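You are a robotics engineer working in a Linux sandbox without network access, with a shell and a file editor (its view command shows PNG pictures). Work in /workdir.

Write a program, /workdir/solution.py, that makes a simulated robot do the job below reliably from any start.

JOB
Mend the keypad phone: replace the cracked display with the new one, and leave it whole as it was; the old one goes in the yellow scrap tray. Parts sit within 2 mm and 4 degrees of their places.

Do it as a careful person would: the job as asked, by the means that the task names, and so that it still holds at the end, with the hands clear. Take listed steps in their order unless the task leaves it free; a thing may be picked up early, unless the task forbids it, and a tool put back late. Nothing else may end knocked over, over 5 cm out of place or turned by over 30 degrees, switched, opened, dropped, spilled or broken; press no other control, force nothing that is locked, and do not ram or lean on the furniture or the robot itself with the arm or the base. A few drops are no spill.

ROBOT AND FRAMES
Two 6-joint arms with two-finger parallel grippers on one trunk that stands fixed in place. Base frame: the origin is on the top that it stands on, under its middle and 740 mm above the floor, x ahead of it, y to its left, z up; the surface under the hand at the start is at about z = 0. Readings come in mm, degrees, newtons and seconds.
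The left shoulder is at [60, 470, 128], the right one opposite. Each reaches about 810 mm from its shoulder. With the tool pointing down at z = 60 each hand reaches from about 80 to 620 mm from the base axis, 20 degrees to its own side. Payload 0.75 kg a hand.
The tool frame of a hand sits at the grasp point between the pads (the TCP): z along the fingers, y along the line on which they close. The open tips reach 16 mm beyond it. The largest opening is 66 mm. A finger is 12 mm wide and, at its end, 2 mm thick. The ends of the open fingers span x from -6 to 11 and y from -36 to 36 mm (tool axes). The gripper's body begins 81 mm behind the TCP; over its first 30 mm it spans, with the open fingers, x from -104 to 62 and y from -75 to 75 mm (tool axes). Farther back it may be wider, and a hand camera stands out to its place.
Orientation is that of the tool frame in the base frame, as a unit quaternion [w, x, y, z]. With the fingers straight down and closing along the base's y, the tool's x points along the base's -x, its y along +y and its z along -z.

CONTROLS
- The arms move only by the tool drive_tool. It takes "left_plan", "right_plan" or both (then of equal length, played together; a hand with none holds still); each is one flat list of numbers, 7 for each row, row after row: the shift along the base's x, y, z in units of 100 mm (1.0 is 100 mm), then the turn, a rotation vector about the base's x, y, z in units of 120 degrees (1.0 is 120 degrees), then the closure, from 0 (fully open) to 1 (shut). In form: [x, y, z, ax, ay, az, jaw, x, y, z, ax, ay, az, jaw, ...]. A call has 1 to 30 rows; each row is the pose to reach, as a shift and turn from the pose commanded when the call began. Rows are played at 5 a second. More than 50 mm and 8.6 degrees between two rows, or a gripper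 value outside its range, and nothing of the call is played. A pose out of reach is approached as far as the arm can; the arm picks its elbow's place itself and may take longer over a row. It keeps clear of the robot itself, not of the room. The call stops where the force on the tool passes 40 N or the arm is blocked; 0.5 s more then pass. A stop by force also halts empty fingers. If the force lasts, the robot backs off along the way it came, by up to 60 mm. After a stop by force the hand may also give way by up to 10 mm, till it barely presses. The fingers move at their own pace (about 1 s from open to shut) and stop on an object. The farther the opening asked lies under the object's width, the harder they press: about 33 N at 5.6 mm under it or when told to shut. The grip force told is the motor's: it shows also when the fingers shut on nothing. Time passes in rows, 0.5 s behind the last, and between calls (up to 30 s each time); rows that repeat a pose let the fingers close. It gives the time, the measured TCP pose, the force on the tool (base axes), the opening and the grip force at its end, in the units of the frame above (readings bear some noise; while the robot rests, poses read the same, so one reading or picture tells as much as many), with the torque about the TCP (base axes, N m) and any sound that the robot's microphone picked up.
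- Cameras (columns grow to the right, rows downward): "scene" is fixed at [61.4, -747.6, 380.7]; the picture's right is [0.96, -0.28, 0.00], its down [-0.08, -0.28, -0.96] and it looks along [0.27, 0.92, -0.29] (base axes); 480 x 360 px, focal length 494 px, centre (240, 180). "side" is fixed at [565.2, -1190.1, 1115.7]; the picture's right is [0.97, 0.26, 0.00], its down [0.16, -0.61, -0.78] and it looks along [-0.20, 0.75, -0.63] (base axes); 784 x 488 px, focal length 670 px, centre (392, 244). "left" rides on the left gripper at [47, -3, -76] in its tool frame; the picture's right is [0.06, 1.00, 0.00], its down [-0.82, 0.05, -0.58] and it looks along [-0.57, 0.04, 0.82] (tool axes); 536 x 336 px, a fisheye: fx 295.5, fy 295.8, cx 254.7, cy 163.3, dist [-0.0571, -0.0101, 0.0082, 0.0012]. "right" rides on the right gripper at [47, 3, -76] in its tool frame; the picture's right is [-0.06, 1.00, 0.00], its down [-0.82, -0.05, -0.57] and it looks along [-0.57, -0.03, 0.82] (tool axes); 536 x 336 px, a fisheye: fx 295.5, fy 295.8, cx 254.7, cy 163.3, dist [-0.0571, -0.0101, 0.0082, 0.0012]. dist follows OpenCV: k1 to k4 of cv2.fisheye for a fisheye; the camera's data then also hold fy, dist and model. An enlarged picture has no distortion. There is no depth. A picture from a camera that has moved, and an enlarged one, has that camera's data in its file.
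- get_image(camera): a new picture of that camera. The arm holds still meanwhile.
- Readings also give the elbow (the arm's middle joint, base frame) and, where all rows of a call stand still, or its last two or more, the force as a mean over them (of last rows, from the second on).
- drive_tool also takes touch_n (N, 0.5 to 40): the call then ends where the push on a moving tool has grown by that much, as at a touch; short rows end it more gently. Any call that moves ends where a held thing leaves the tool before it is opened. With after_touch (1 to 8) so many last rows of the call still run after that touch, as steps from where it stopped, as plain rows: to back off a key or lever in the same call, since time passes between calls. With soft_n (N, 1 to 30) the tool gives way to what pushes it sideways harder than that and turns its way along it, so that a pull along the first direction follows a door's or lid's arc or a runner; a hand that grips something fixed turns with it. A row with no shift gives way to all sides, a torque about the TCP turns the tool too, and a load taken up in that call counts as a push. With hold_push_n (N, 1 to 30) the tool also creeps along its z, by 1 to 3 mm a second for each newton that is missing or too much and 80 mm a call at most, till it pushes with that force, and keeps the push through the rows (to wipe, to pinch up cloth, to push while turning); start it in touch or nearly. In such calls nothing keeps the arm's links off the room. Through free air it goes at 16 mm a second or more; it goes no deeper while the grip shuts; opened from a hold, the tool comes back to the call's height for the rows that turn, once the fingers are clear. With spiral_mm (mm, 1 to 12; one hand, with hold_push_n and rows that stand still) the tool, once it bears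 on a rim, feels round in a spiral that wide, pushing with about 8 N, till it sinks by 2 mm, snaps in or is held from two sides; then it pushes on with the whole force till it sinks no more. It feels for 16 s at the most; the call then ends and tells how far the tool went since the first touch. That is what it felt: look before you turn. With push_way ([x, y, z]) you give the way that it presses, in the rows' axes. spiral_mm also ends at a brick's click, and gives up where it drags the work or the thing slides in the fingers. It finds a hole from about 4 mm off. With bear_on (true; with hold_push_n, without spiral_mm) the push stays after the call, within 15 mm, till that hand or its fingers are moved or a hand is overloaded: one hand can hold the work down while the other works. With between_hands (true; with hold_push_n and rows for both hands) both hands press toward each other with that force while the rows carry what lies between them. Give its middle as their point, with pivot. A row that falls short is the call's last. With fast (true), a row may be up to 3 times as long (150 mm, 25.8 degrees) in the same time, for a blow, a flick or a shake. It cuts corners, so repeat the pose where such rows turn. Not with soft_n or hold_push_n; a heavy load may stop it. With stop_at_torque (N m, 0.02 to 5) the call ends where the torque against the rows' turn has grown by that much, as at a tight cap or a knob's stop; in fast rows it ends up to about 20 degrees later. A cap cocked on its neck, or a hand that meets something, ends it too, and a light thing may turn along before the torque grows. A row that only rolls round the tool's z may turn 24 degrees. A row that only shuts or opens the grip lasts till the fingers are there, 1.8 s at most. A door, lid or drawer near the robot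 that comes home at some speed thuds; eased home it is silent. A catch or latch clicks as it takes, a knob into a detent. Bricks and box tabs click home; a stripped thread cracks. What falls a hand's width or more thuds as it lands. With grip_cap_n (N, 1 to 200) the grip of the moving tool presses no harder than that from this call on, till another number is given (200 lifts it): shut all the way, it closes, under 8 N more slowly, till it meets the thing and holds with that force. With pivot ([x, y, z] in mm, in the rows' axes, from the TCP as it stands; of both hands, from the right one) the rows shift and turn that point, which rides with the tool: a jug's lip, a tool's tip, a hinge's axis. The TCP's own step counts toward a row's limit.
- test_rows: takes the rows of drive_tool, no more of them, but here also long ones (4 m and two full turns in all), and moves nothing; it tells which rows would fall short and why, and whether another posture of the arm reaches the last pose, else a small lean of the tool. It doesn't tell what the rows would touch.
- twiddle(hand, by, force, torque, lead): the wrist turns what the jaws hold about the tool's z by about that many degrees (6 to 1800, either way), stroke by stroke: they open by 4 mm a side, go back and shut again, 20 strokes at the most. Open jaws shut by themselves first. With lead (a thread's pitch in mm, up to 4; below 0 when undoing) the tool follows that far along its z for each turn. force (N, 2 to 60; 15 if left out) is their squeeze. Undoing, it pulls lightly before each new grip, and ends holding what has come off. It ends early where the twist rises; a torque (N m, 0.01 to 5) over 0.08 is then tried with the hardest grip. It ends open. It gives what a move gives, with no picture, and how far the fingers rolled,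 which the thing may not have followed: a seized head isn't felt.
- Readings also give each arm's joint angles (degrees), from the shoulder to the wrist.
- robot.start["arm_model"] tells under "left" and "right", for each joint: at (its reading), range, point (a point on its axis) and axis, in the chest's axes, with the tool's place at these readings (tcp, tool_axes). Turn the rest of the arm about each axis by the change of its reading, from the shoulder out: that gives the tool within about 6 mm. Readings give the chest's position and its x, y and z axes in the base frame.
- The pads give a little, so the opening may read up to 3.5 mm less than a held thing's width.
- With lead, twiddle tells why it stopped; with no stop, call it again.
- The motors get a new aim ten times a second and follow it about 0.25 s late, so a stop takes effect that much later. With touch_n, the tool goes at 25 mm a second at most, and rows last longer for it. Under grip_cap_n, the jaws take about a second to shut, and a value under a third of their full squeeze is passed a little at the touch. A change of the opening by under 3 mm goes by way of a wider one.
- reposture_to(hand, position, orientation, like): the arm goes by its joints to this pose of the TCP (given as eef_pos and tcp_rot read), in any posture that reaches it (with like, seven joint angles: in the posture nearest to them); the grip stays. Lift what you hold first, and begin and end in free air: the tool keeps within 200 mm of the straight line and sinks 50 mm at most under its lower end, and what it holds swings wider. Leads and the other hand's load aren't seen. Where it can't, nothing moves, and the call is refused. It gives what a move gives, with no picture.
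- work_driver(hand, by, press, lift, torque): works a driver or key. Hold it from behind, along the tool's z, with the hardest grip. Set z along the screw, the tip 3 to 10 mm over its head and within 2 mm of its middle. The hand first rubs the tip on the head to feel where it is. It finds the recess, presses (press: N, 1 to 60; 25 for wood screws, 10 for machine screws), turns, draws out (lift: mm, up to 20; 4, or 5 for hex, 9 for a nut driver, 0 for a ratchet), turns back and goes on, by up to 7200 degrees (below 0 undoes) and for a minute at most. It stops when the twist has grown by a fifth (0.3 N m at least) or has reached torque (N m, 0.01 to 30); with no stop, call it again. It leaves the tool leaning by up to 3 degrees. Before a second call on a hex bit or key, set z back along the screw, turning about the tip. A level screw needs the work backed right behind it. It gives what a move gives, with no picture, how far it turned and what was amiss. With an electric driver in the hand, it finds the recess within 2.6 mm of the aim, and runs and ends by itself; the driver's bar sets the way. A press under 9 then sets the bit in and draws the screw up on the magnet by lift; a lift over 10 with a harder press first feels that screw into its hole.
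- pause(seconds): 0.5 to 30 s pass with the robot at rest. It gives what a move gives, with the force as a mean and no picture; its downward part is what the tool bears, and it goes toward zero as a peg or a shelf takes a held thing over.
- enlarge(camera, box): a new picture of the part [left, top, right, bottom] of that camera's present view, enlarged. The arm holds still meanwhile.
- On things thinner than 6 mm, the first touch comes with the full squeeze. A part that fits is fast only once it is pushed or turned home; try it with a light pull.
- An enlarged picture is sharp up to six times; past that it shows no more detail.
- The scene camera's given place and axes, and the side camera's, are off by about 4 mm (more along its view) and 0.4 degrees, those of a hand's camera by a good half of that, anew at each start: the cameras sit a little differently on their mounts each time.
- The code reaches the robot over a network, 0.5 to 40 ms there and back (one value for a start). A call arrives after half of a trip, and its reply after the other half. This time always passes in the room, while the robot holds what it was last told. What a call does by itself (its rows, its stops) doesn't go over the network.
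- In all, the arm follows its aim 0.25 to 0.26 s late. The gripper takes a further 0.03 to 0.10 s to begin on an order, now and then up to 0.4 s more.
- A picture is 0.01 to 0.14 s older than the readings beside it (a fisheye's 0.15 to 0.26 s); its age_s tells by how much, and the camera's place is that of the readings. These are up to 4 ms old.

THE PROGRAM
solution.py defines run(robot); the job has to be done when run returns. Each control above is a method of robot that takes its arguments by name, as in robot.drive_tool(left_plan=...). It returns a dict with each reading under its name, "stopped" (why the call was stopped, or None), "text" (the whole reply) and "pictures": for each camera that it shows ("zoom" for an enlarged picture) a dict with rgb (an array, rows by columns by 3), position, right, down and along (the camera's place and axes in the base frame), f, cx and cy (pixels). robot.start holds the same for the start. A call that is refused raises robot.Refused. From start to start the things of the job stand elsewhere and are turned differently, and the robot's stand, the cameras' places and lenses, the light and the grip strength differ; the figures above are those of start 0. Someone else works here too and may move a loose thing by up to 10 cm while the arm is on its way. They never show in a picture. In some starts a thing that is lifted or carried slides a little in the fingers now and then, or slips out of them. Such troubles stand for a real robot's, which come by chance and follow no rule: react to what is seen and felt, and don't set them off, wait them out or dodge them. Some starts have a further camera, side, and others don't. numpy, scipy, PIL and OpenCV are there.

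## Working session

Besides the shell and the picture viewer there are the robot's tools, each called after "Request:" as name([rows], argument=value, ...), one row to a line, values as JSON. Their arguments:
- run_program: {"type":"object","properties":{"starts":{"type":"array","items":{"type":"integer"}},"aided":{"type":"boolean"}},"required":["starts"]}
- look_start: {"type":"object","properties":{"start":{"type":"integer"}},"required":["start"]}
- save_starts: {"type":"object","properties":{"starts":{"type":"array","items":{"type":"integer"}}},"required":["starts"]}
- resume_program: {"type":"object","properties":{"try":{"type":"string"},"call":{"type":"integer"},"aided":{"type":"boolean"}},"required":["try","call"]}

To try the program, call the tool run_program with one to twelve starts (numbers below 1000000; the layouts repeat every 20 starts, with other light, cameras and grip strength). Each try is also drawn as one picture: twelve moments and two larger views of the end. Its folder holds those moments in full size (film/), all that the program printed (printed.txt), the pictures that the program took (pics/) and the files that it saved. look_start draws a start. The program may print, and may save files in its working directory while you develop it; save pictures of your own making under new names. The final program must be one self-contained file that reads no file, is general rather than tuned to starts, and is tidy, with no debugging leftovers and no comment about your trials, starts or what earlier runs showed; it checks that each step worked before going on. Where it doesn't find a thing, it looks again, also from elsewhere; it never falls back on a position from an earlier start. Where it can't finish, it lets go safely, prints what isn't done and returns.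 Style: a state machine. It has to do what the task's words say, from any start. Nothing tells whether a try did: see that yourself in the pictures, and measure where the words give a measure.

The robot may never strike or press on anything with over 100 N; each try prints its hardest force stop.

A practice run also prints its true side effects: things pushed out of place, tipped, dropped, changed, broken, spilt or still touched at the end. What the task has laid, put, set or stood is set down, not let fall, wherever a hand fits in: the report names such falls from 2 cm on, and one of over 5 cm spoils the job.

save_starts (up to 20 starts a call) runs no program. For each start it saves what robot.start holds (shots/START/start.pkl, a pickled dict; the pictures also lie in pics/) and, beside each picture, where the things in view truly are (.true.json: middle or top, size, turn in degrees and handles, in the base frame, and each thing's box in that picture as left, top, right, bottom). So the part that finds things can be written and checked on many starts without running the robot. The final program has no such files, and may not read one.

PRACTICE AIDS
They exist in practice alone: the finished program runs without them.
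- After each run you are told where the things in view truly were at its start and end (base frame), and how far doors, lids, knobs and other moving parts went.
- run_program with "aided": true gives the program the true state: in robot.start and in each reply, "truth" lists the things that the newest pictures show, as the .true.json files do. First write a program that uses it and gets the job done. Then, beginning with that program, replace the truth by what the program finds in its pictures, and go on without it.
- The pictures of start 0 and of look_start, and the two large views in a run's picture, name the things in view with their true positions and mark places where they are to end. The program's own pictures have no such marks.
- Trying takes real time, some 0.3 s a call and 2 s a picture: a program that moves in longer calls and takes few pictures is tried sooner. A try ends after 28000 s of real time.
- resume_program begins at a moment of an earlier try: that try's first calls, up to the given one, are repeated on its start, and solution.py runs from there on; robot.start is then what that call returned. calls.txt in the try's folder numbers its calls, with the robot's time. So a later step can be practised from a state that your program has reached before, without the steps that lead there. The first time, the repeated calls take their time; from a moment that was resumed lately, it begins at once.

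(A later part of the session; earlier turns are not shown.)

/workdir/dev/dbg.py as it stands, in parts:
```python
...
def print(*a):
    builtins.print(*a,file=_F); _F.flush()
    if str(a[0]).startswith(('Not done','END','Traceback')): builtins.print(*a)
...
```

```bash
cd /workdir && cat > dev/sheet.py <<'EOF'
import sys, glob, os
from PIL import Image, ImageDraw
run, lo, hi, out = sys.argv[1], int(sys.argv[2]), int(sys.argv[3]), sys.argv[4]
fs = [f for f in sorted(glob.glob(f'runs/{run}/pics/*.png')) if lo <= int(os.path.basename(f)[:3]) <= hi]
W, H, cols = 225, 225, 8
rows = (len(fs) + cols - 1) // cols
sheet = Image.new('RGB', (cols * W, rows * H))
for i, f in enumerate(fs):
    im = Image.open(f).convert('RGB')
    im.thumbnail((W, H))
    ImageDraw.Draw(im).text((4, 4), os.path.basename(f)[:3], fill=(255, 255, 0))
    sheet.paste(im, ((i % cols) * W, (i // cols) * H))
sheet.save(out)
print(len(fs))
EOF
python dev/sheet.py 036_start458 66 180 v/s458a.png; python dev/sheet.py 036_start458 214 328 v/s458b.png; python dev/sheet.py 036_start353 158 318 v/s353.png
```

```text
25
28
41
```

View /workdir/v/s458a.png

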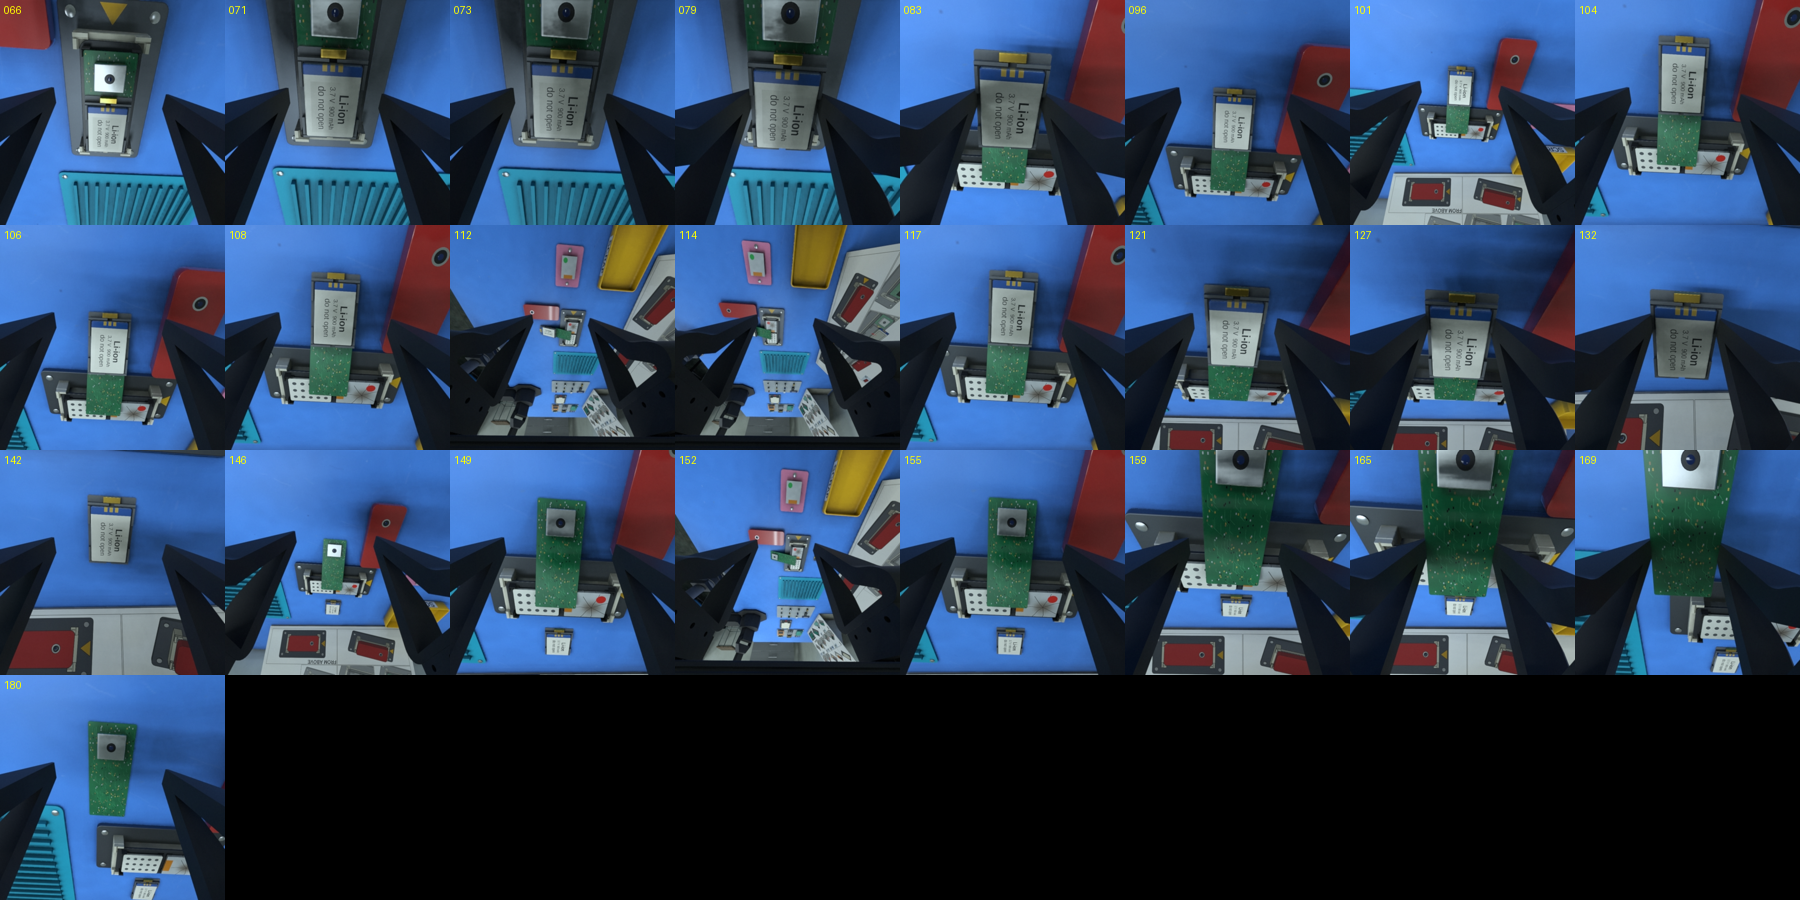

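View /workdir/v/s458b.png

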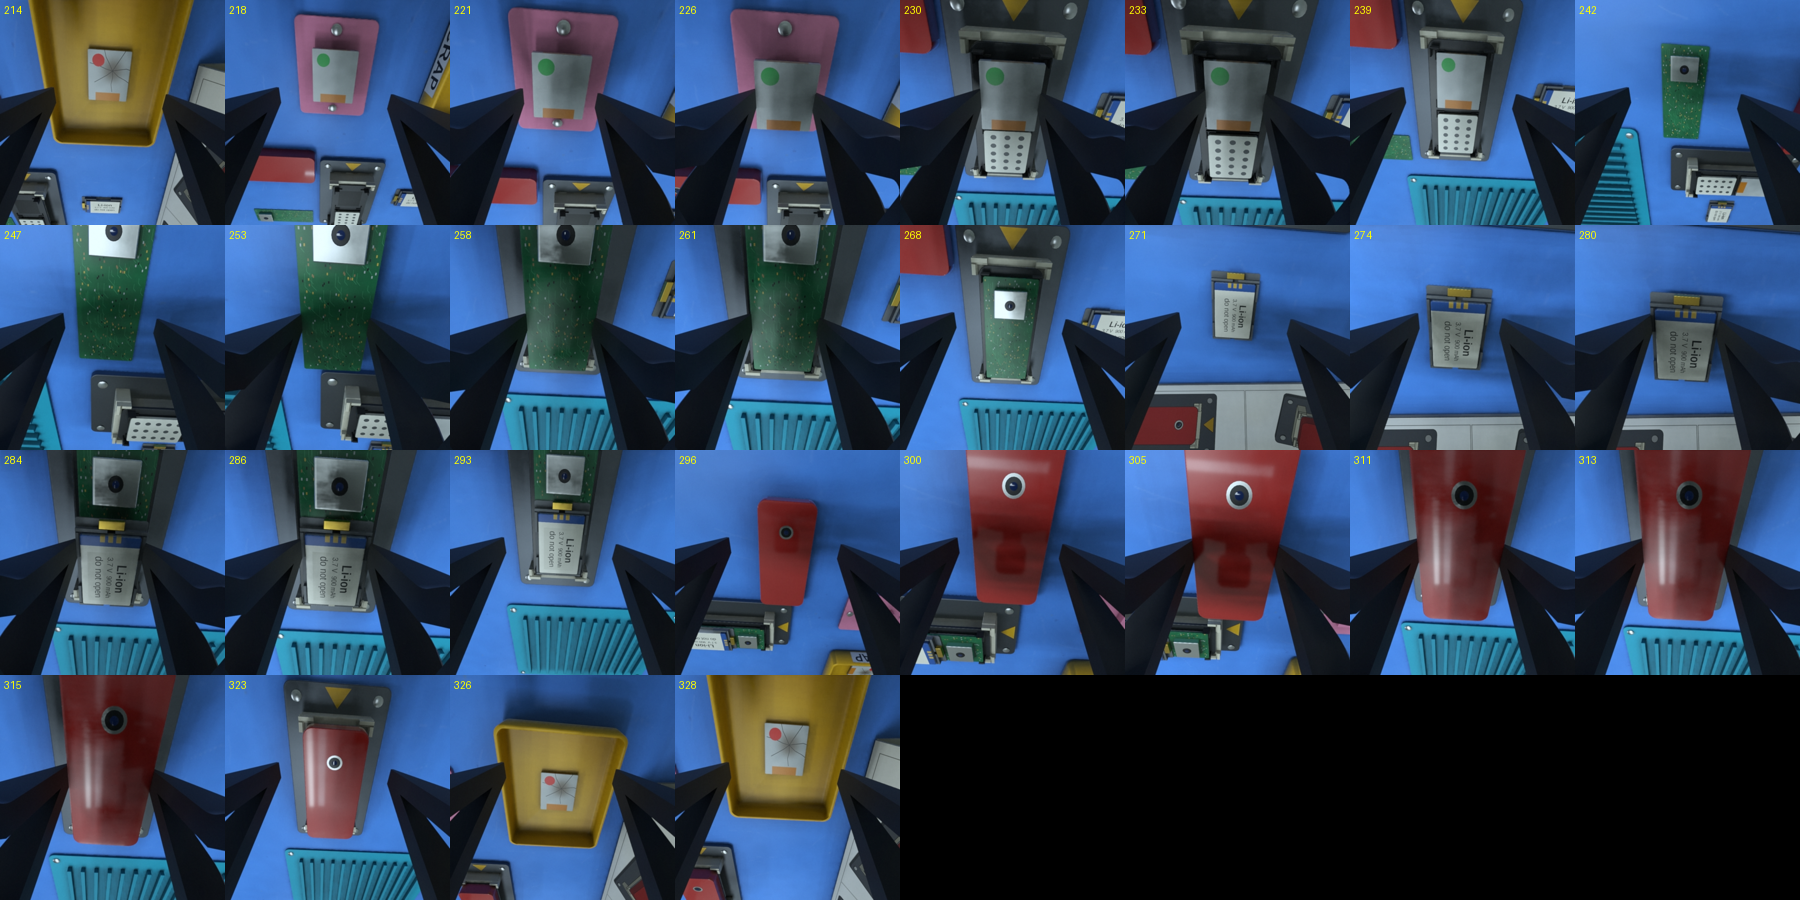

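View /workdir/v/s353.png

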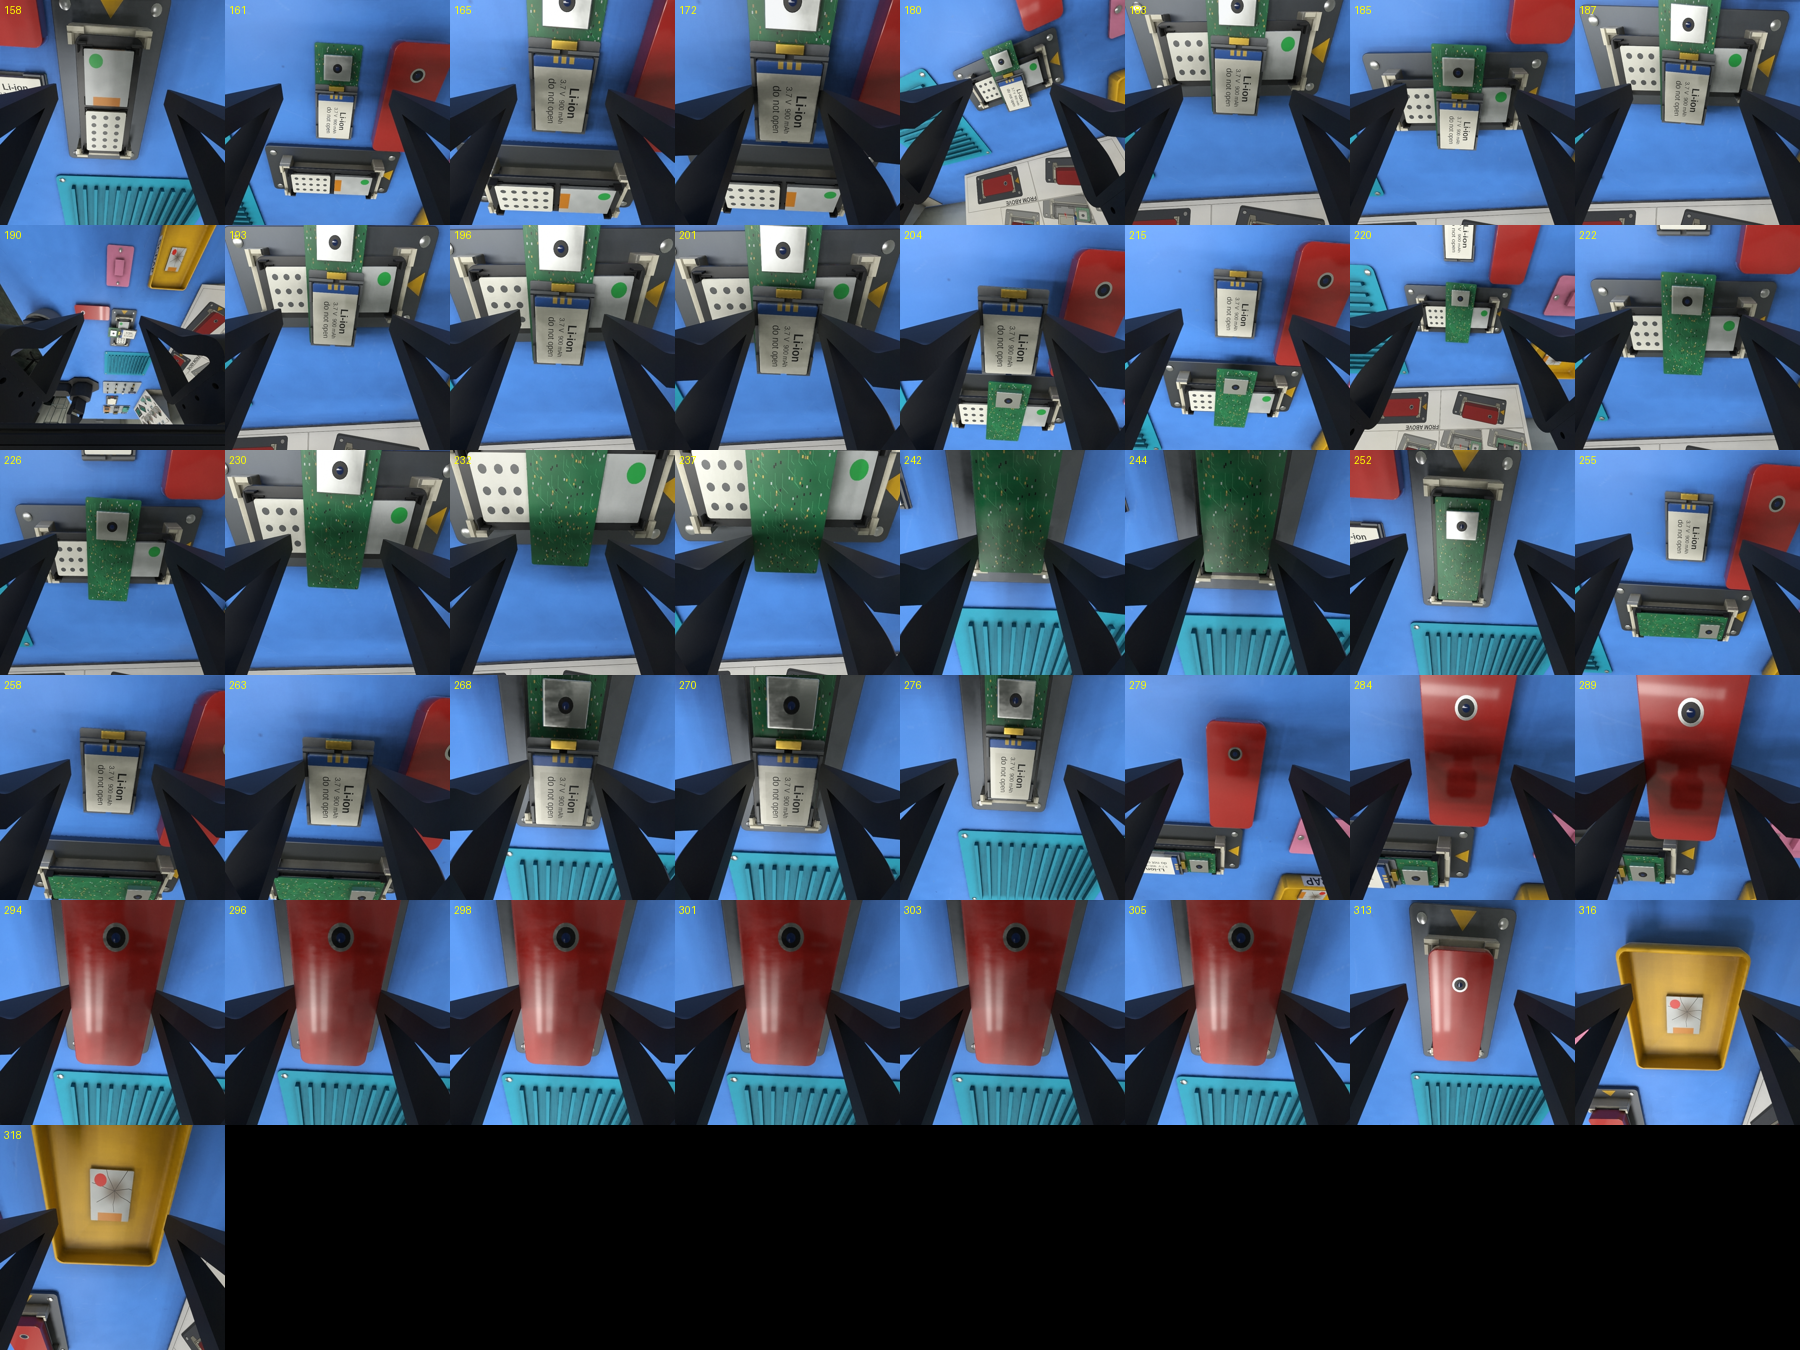

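```bash
cd /workdir && cat > dev/strips.py <<'EOF'
import sys, glob, os
from PIL import Image, ImageDraw
out, runs = sys.argv[1], sys.argv[2:]
W, H, cols = 106, 108, 18
blocks = []
for run in runs:
    fs = [f for f in sorted(glob.glob(f'runs/{run}/pics/*_zoom.png'))][5:]
    rows = (len(fs) + cols - 1) // cols
    b = Image.new('RGB', (cols * W, rows * H + 14))
    ImageDraw.Draw(b).text((2, 1), f'{run}  {len(fs)} pictures', fill=(255, 255, 255))
    for i, f in enumerate(fs):
        im = Image.open(f).convert('RGB')
        im.thumbnail((W - 2, H - 2), Image.LANCZOS)
        ImageDraw.Draw(im).text((1, 1), os.path.basename(f)[:3], fill=(255, 255, 0))
        b.paste(im, ((i % cols) * W, 14 + (i // cols) * H))
    blocks.append(b)
sheet = Image.new('RGB', (cols * W, sum(b.height for b in blocks)))
y = 0
for b in blocks:
    sheet.paste(b, (0, y)); y += b.height
sheet.save(out)
EOF
for d in runs/035_* runs/036_*; do echo "$d $(tail -1 $d/calls.txt) pics $(ls $d/pics/*_zoom.png | wc -l)"; done
python dev/strips.py v/all1.png 036_start311 036_start332 036_start374 036_start395
python dev/strips.py v/all2.png 036_start416 036_start437 036_start479 036_start500
python dev/strips.py v/all3.png 035_start101 035_start143 035_start164 035_start185
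python dev/strips.py v/all4.png 035_start206 035_start227 035_start248 035_start269
```

```text
runs/035_start101 205 370.4 s drive_tool pics 52
runs/035_start122 206 383.9 s drive_tool pics 52
runs/035_start143 191 337.4 s drive_tool pics 47
runs/035_start164 190 337.1 s drive_tool pics 48
runs/035_start185 198 358.0 s drive_tool pics 49
runs/035_start206 202 366.2 s drive_tool pics 51
runs/035_start227 218 385.3 s drive_tool pics 56
runs/035_start248 241 411.1 s drive_tool pics 63
runs/035_start269 203 357.9 s drive_tool pics 52
runs/035_start290 225 397.9 s drive_tool pics 58
runs/036_start311 199 353.2 s drive_tool pics 52
runs/036_start332 227 380.4 s drive_tool pics 65
runs/036_start353 279 500.0 s drive_tool pics 73
runs/036_start374 198 349.8 s drive_tool pics 49
runs/036_start395 209 369.2 s drive_tool pics 53
runs/036_start416 208 385.2 s drive_tool pics 54
runs/036_start437 210 364.3 s drive_tool pics 55
runs/036_start458 288 544.6 s drive_tool pics 73
runs/036_start479 225 395.9 s drive_tool pics 59
runs/036_start500 202 360.9 s drive_tool pics 51
```

View /workdir/v/all1.png

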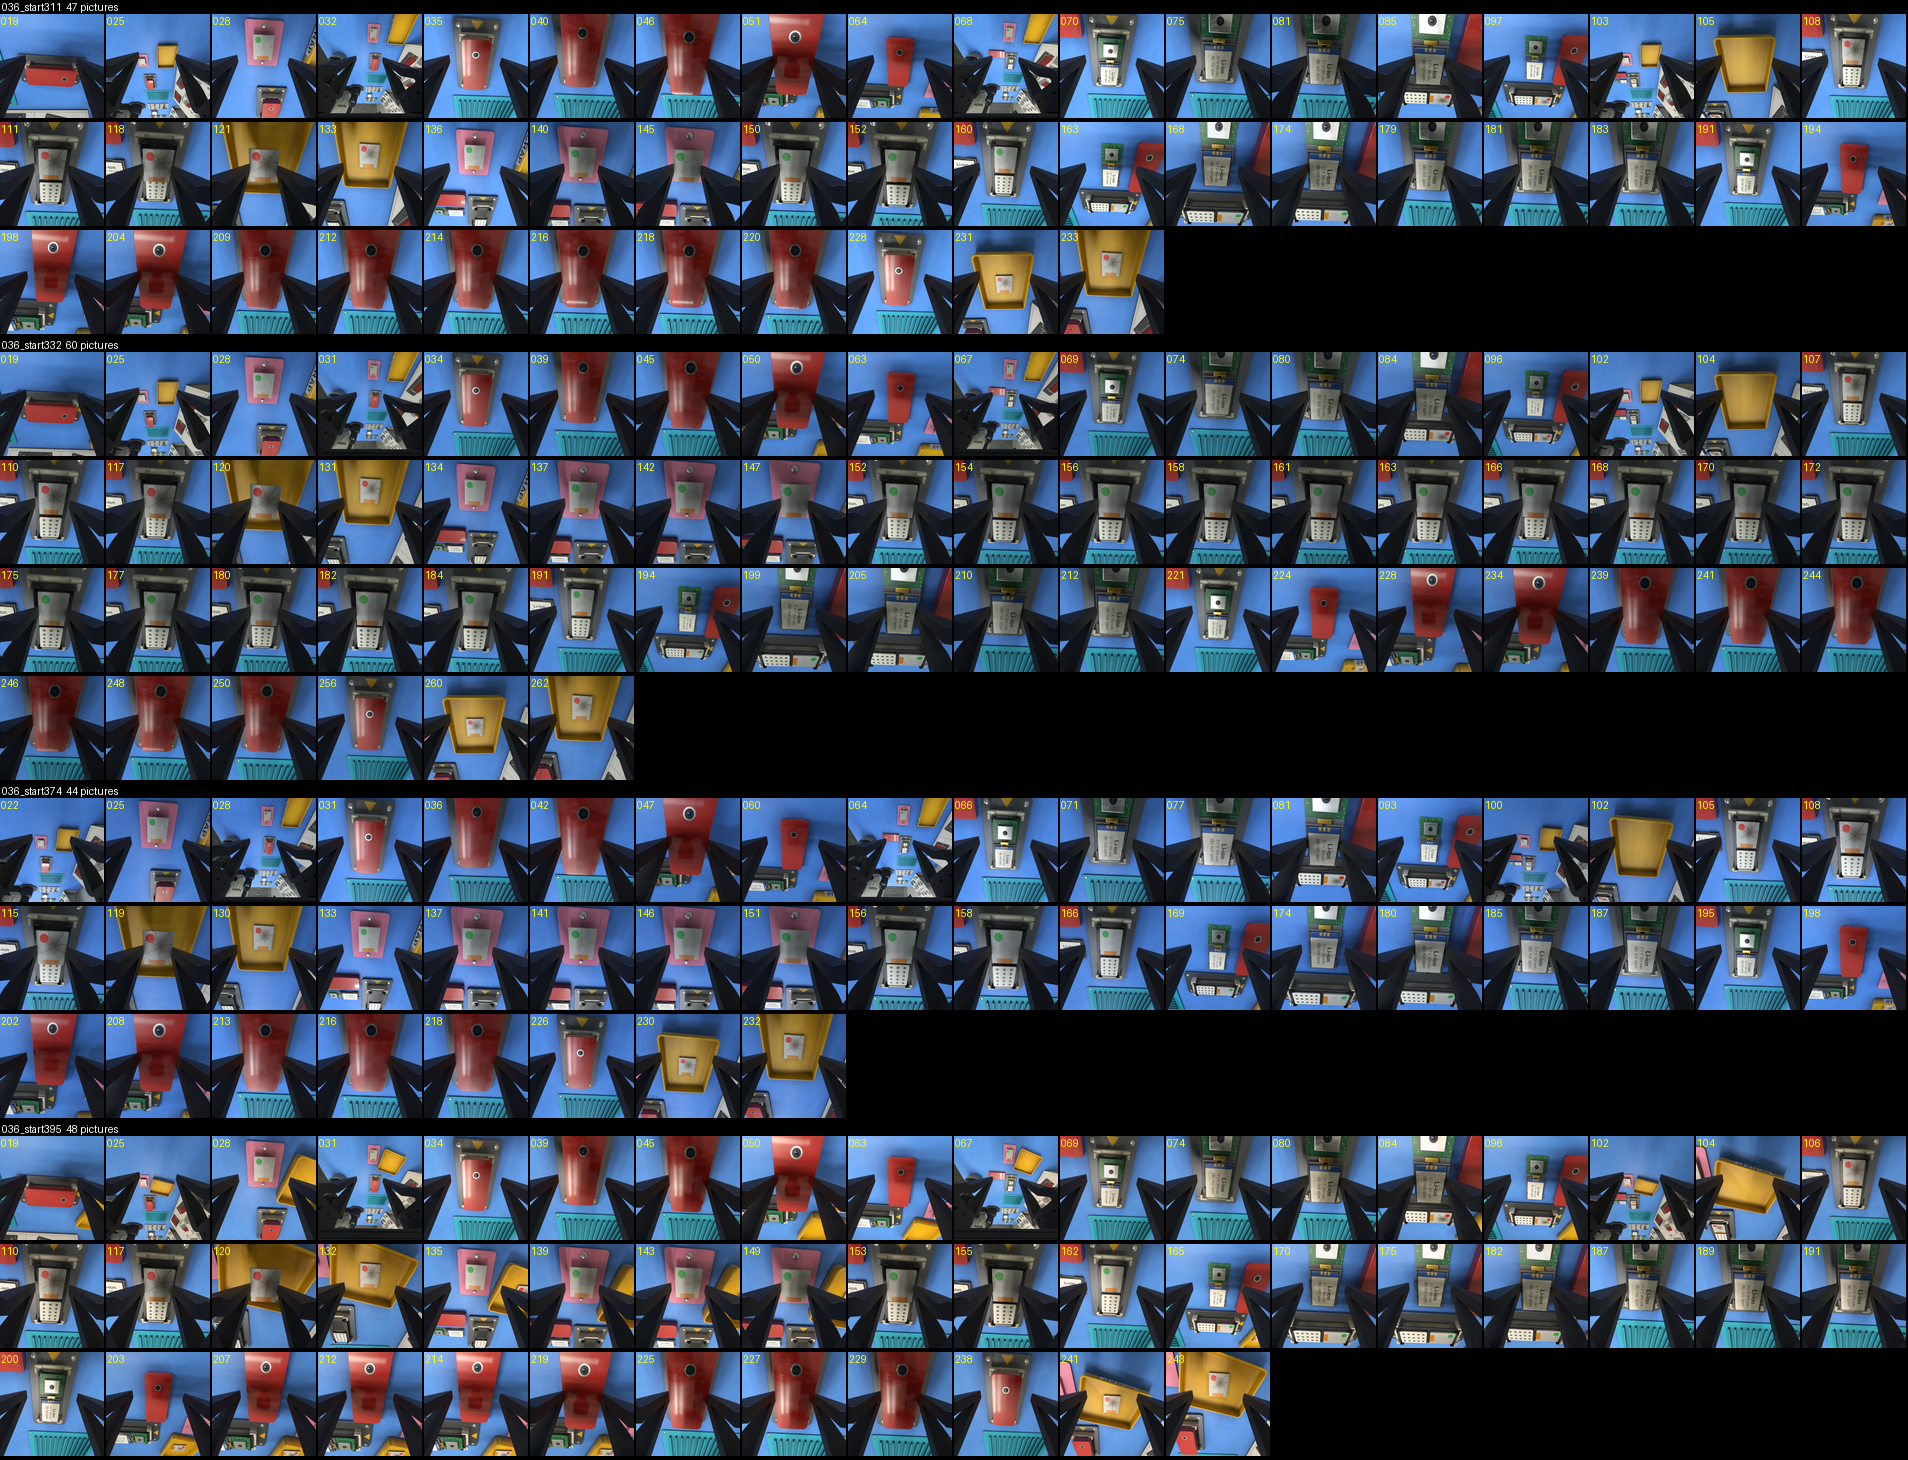

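View /workdir/v/all2.png

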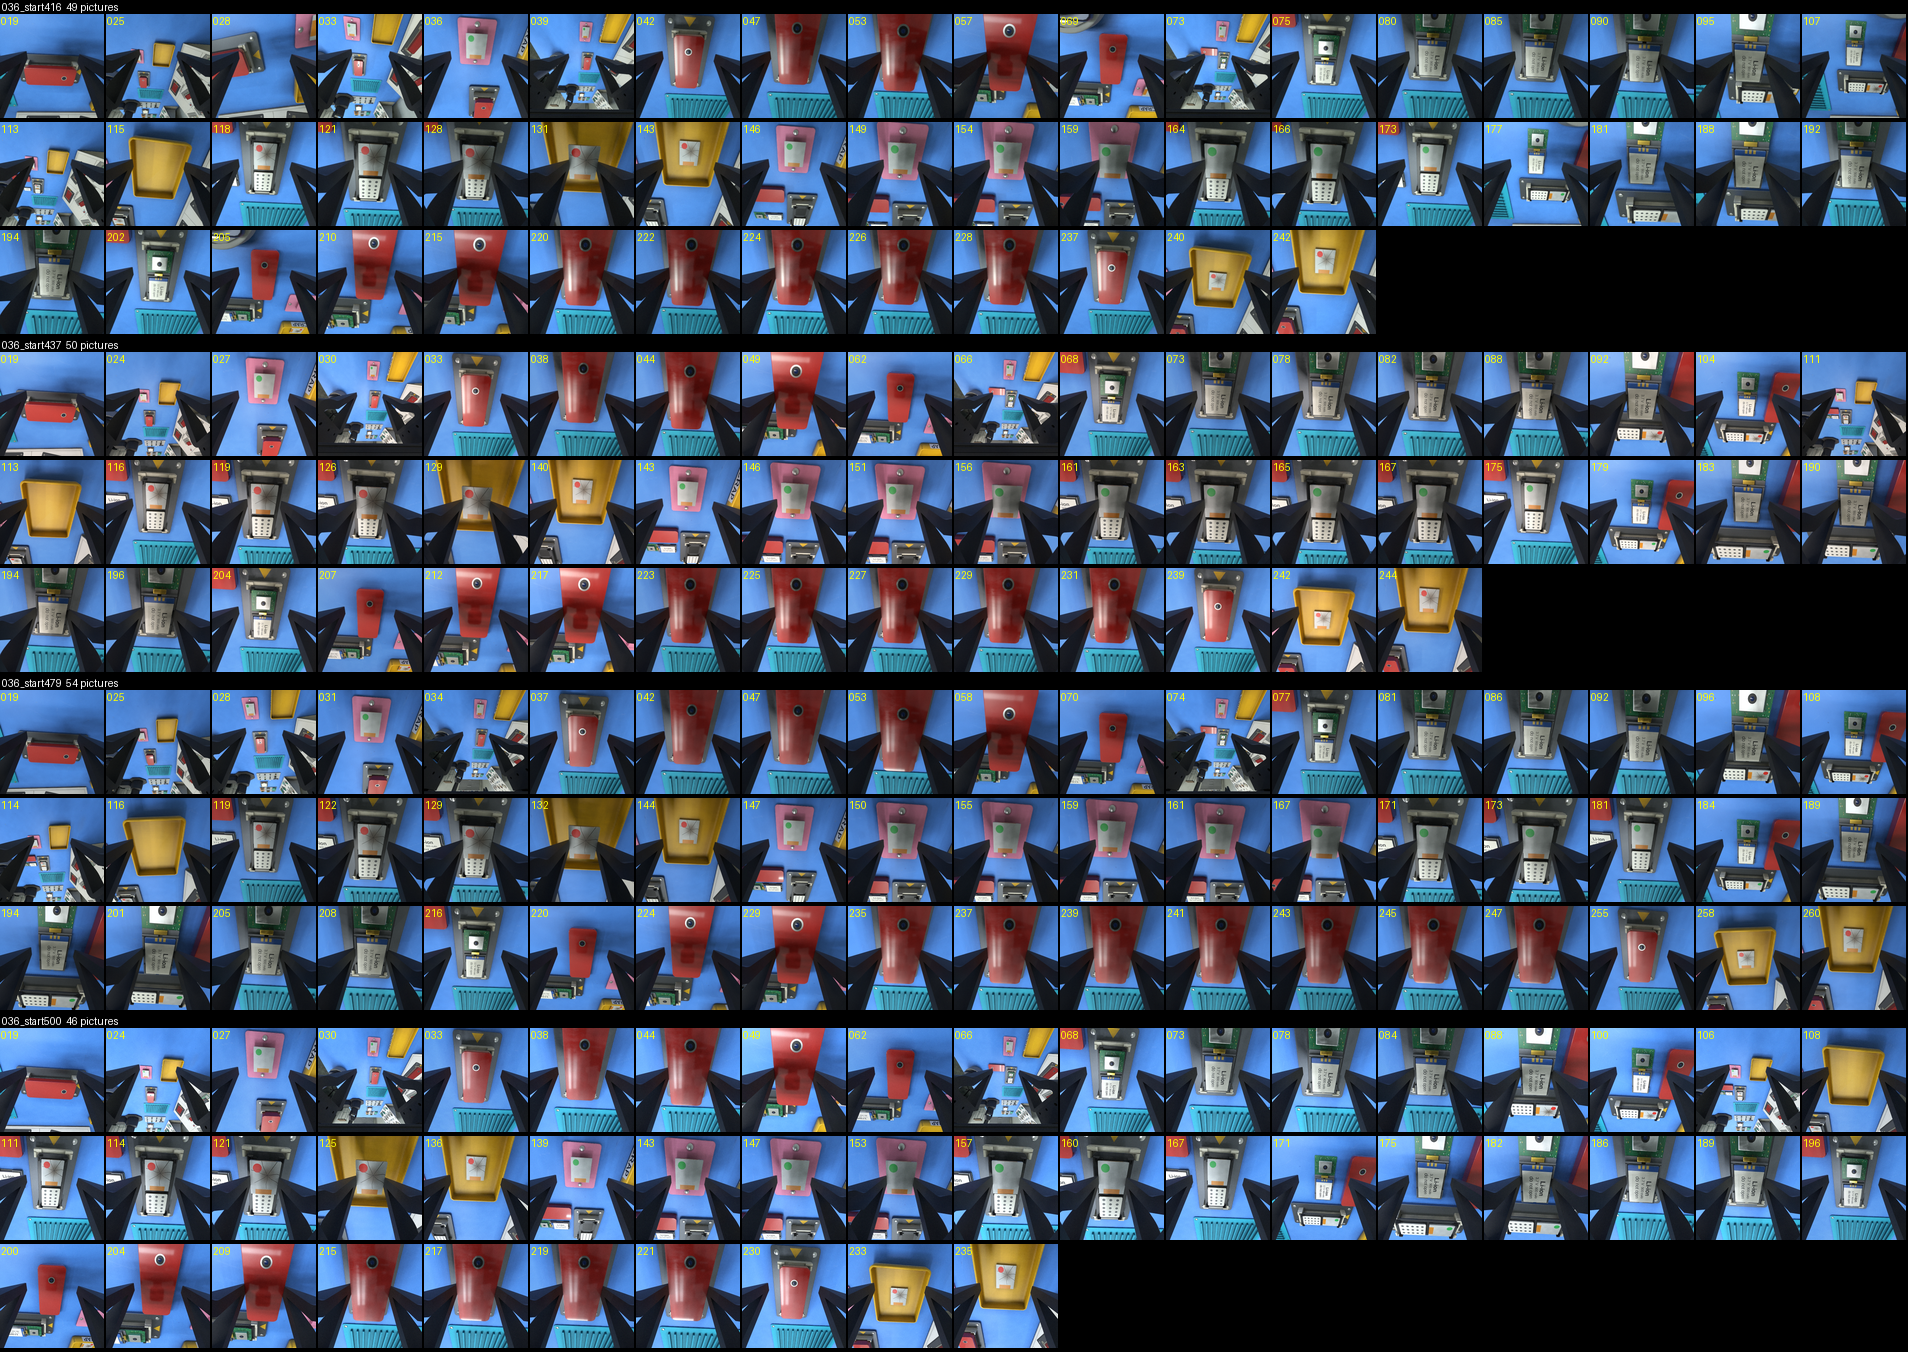

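View /workdir/v/all3.png

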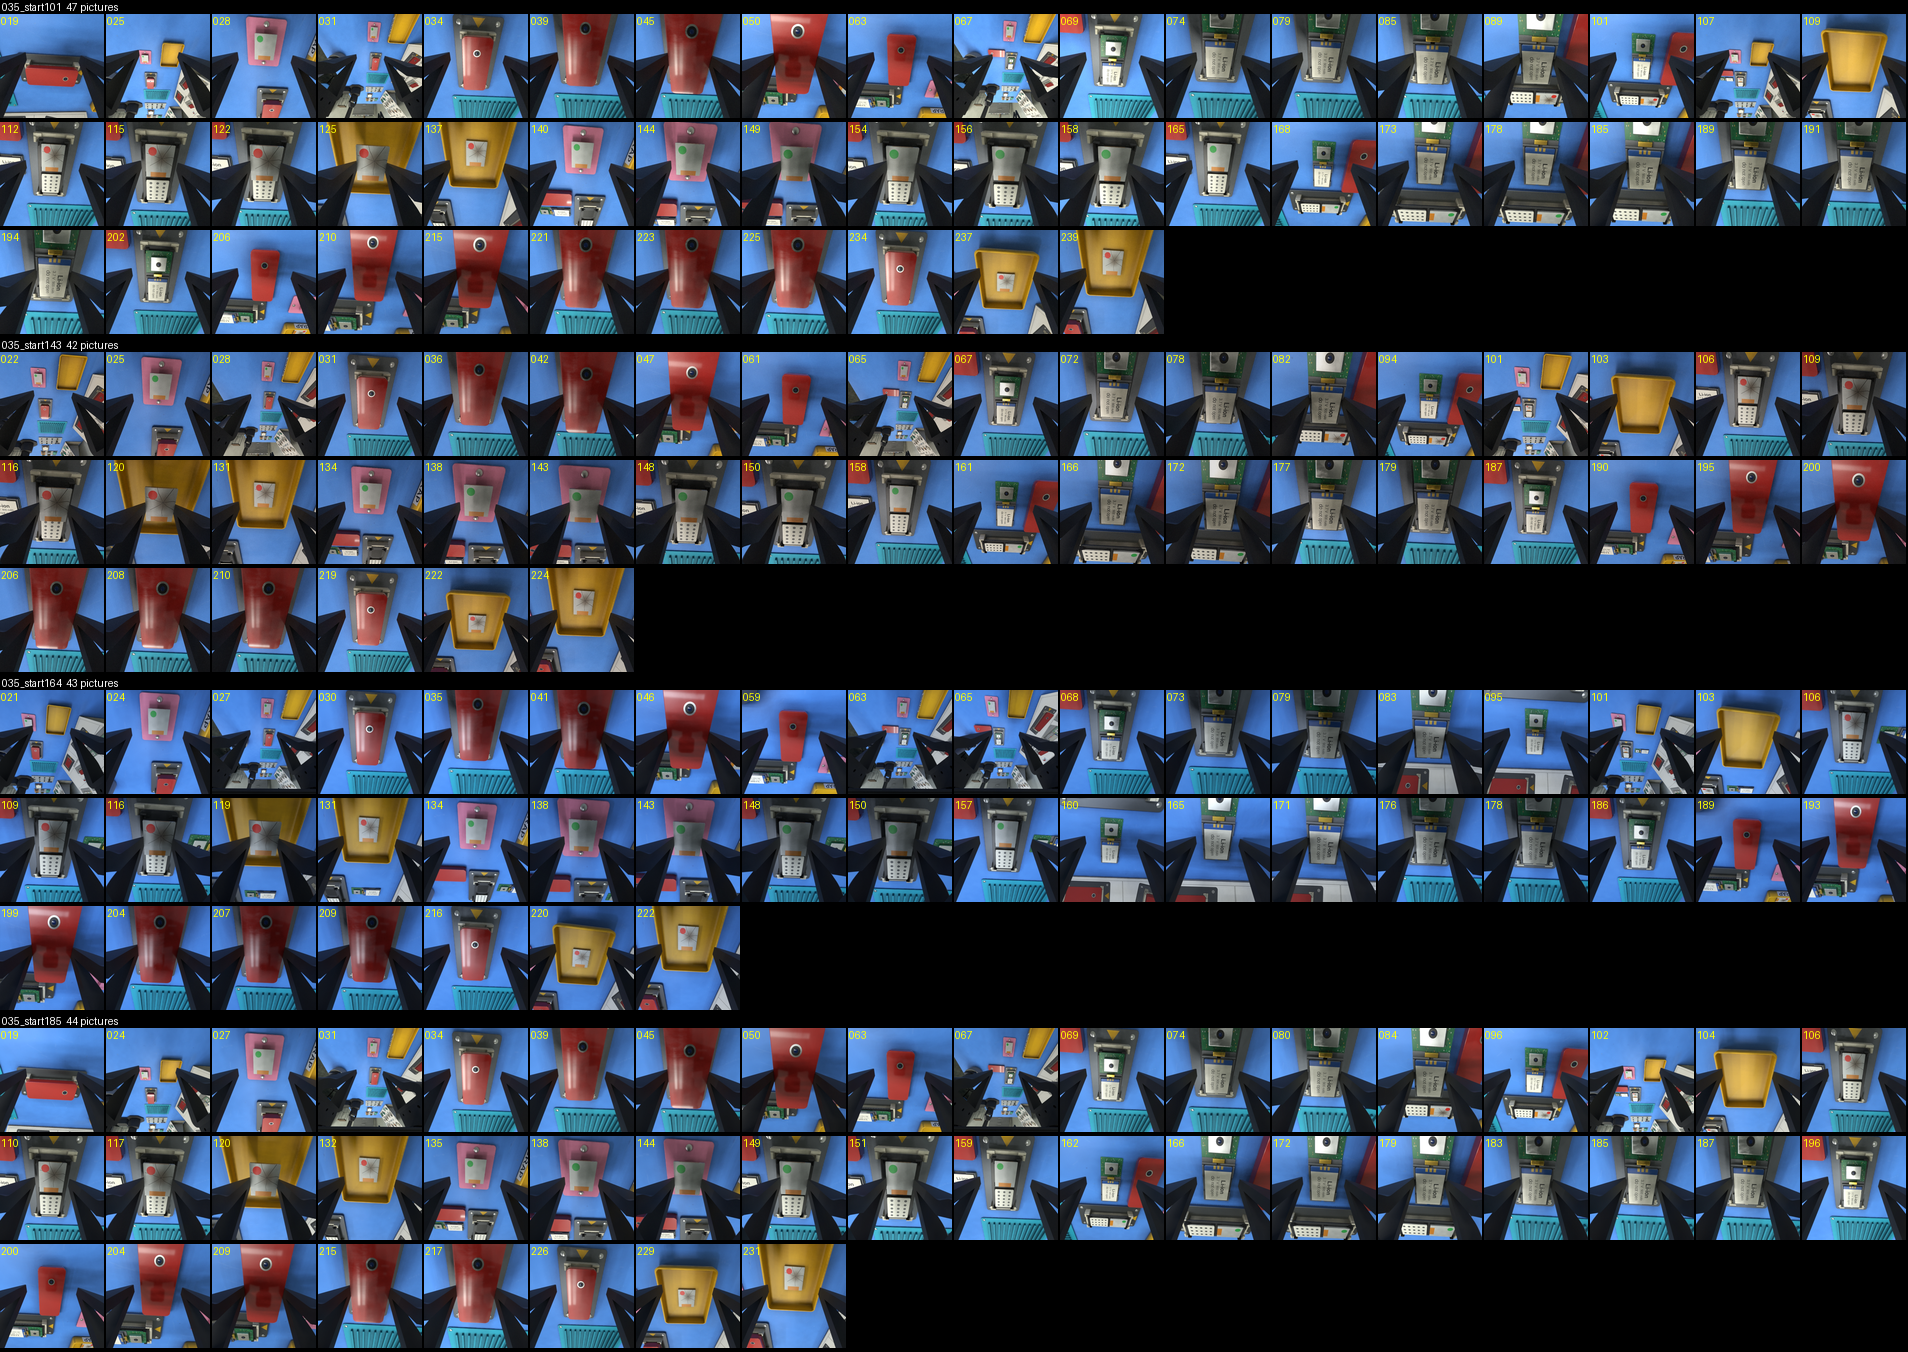

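View /workdir/v/all4.png

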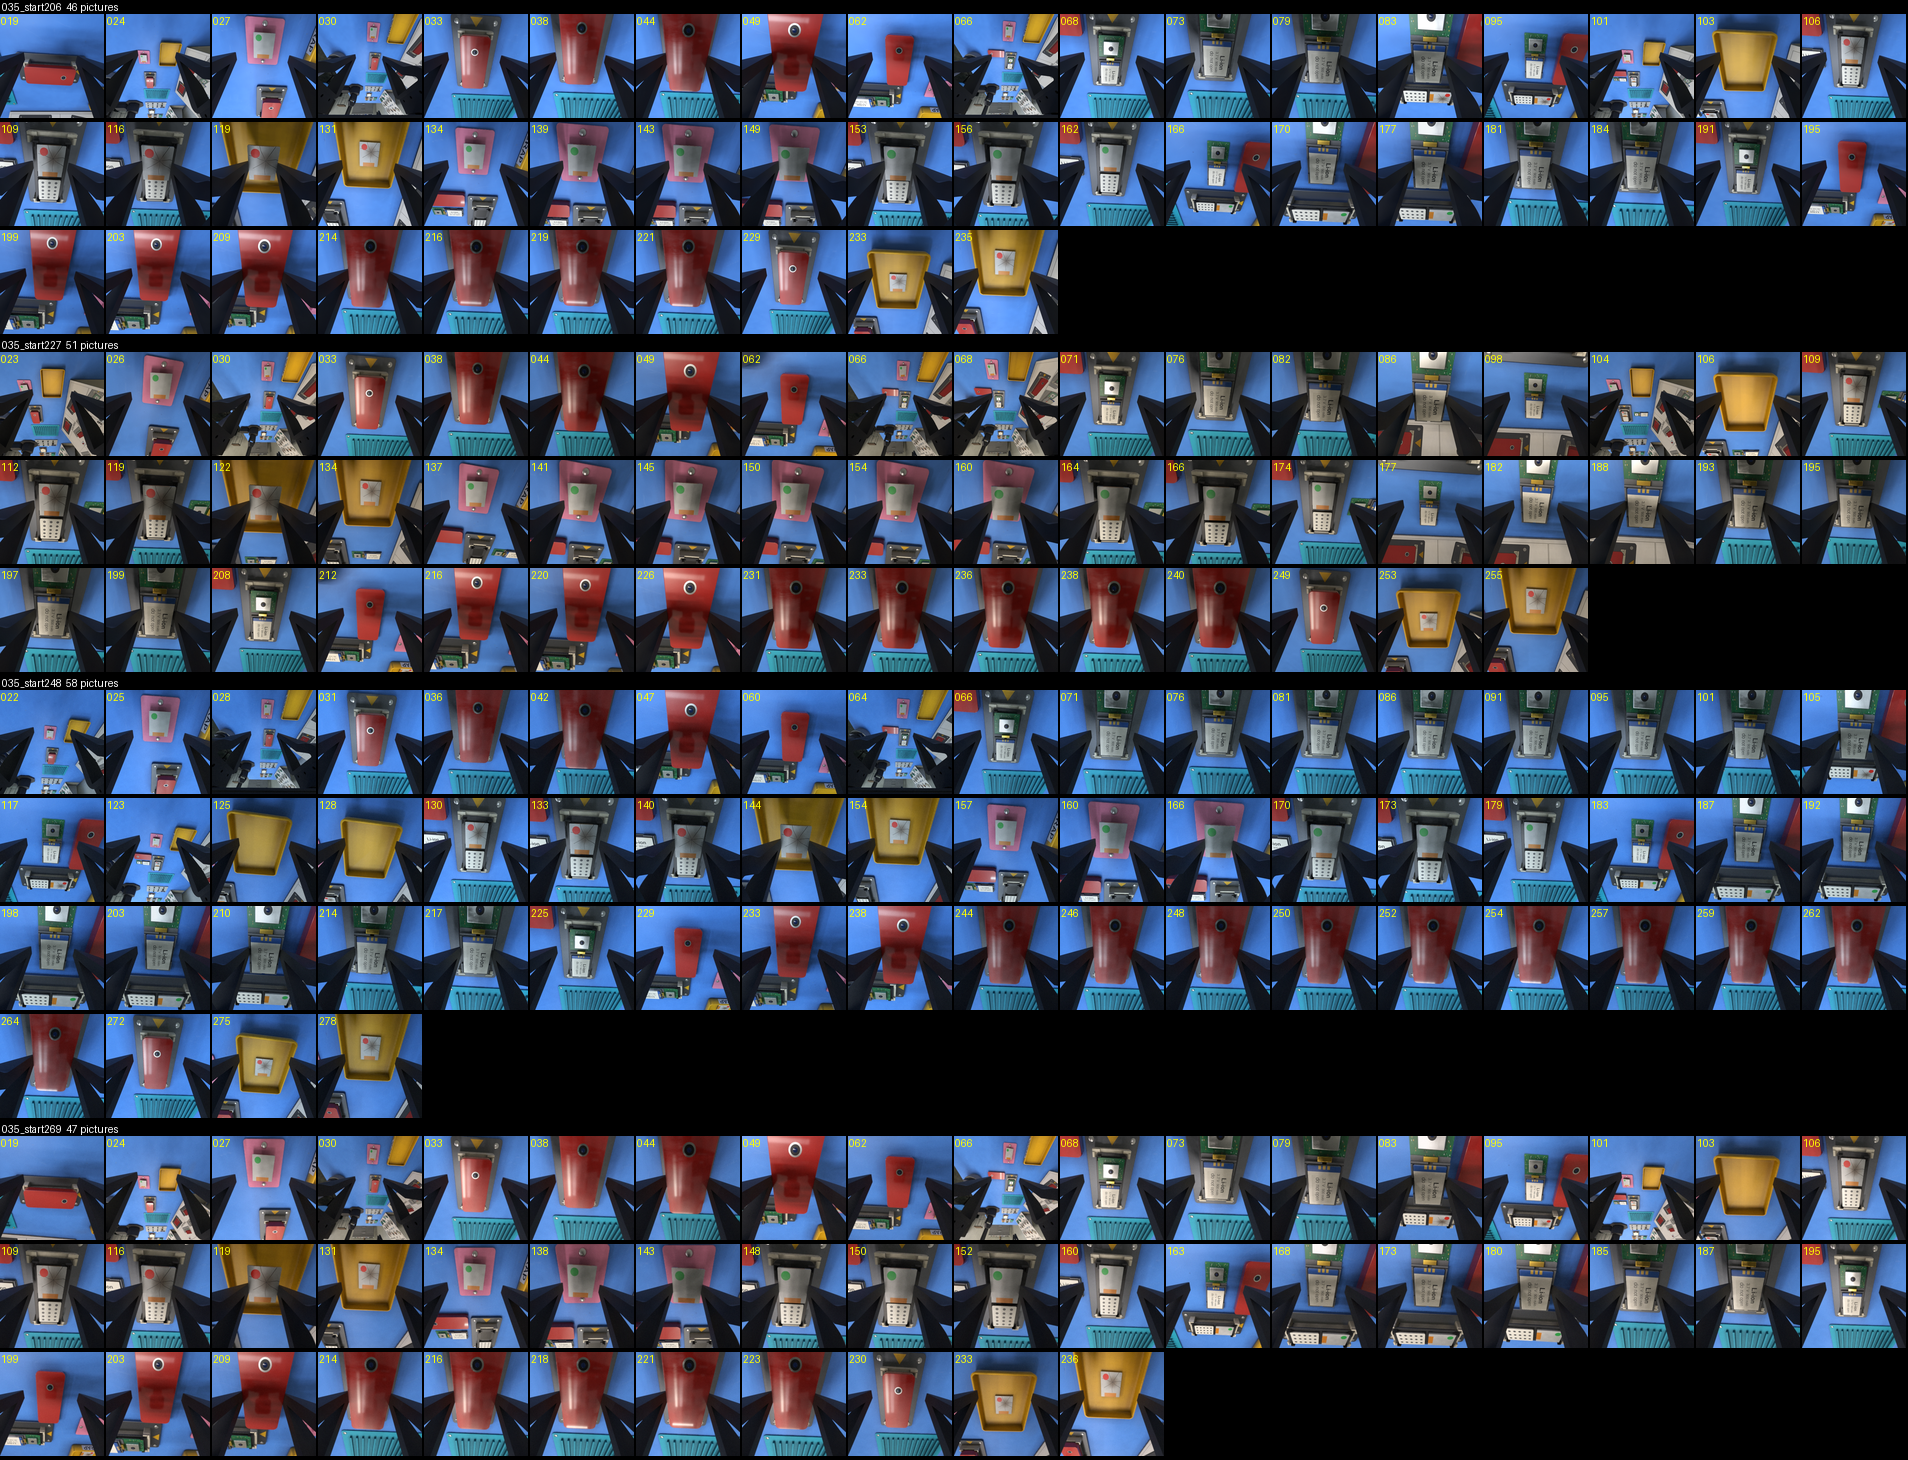

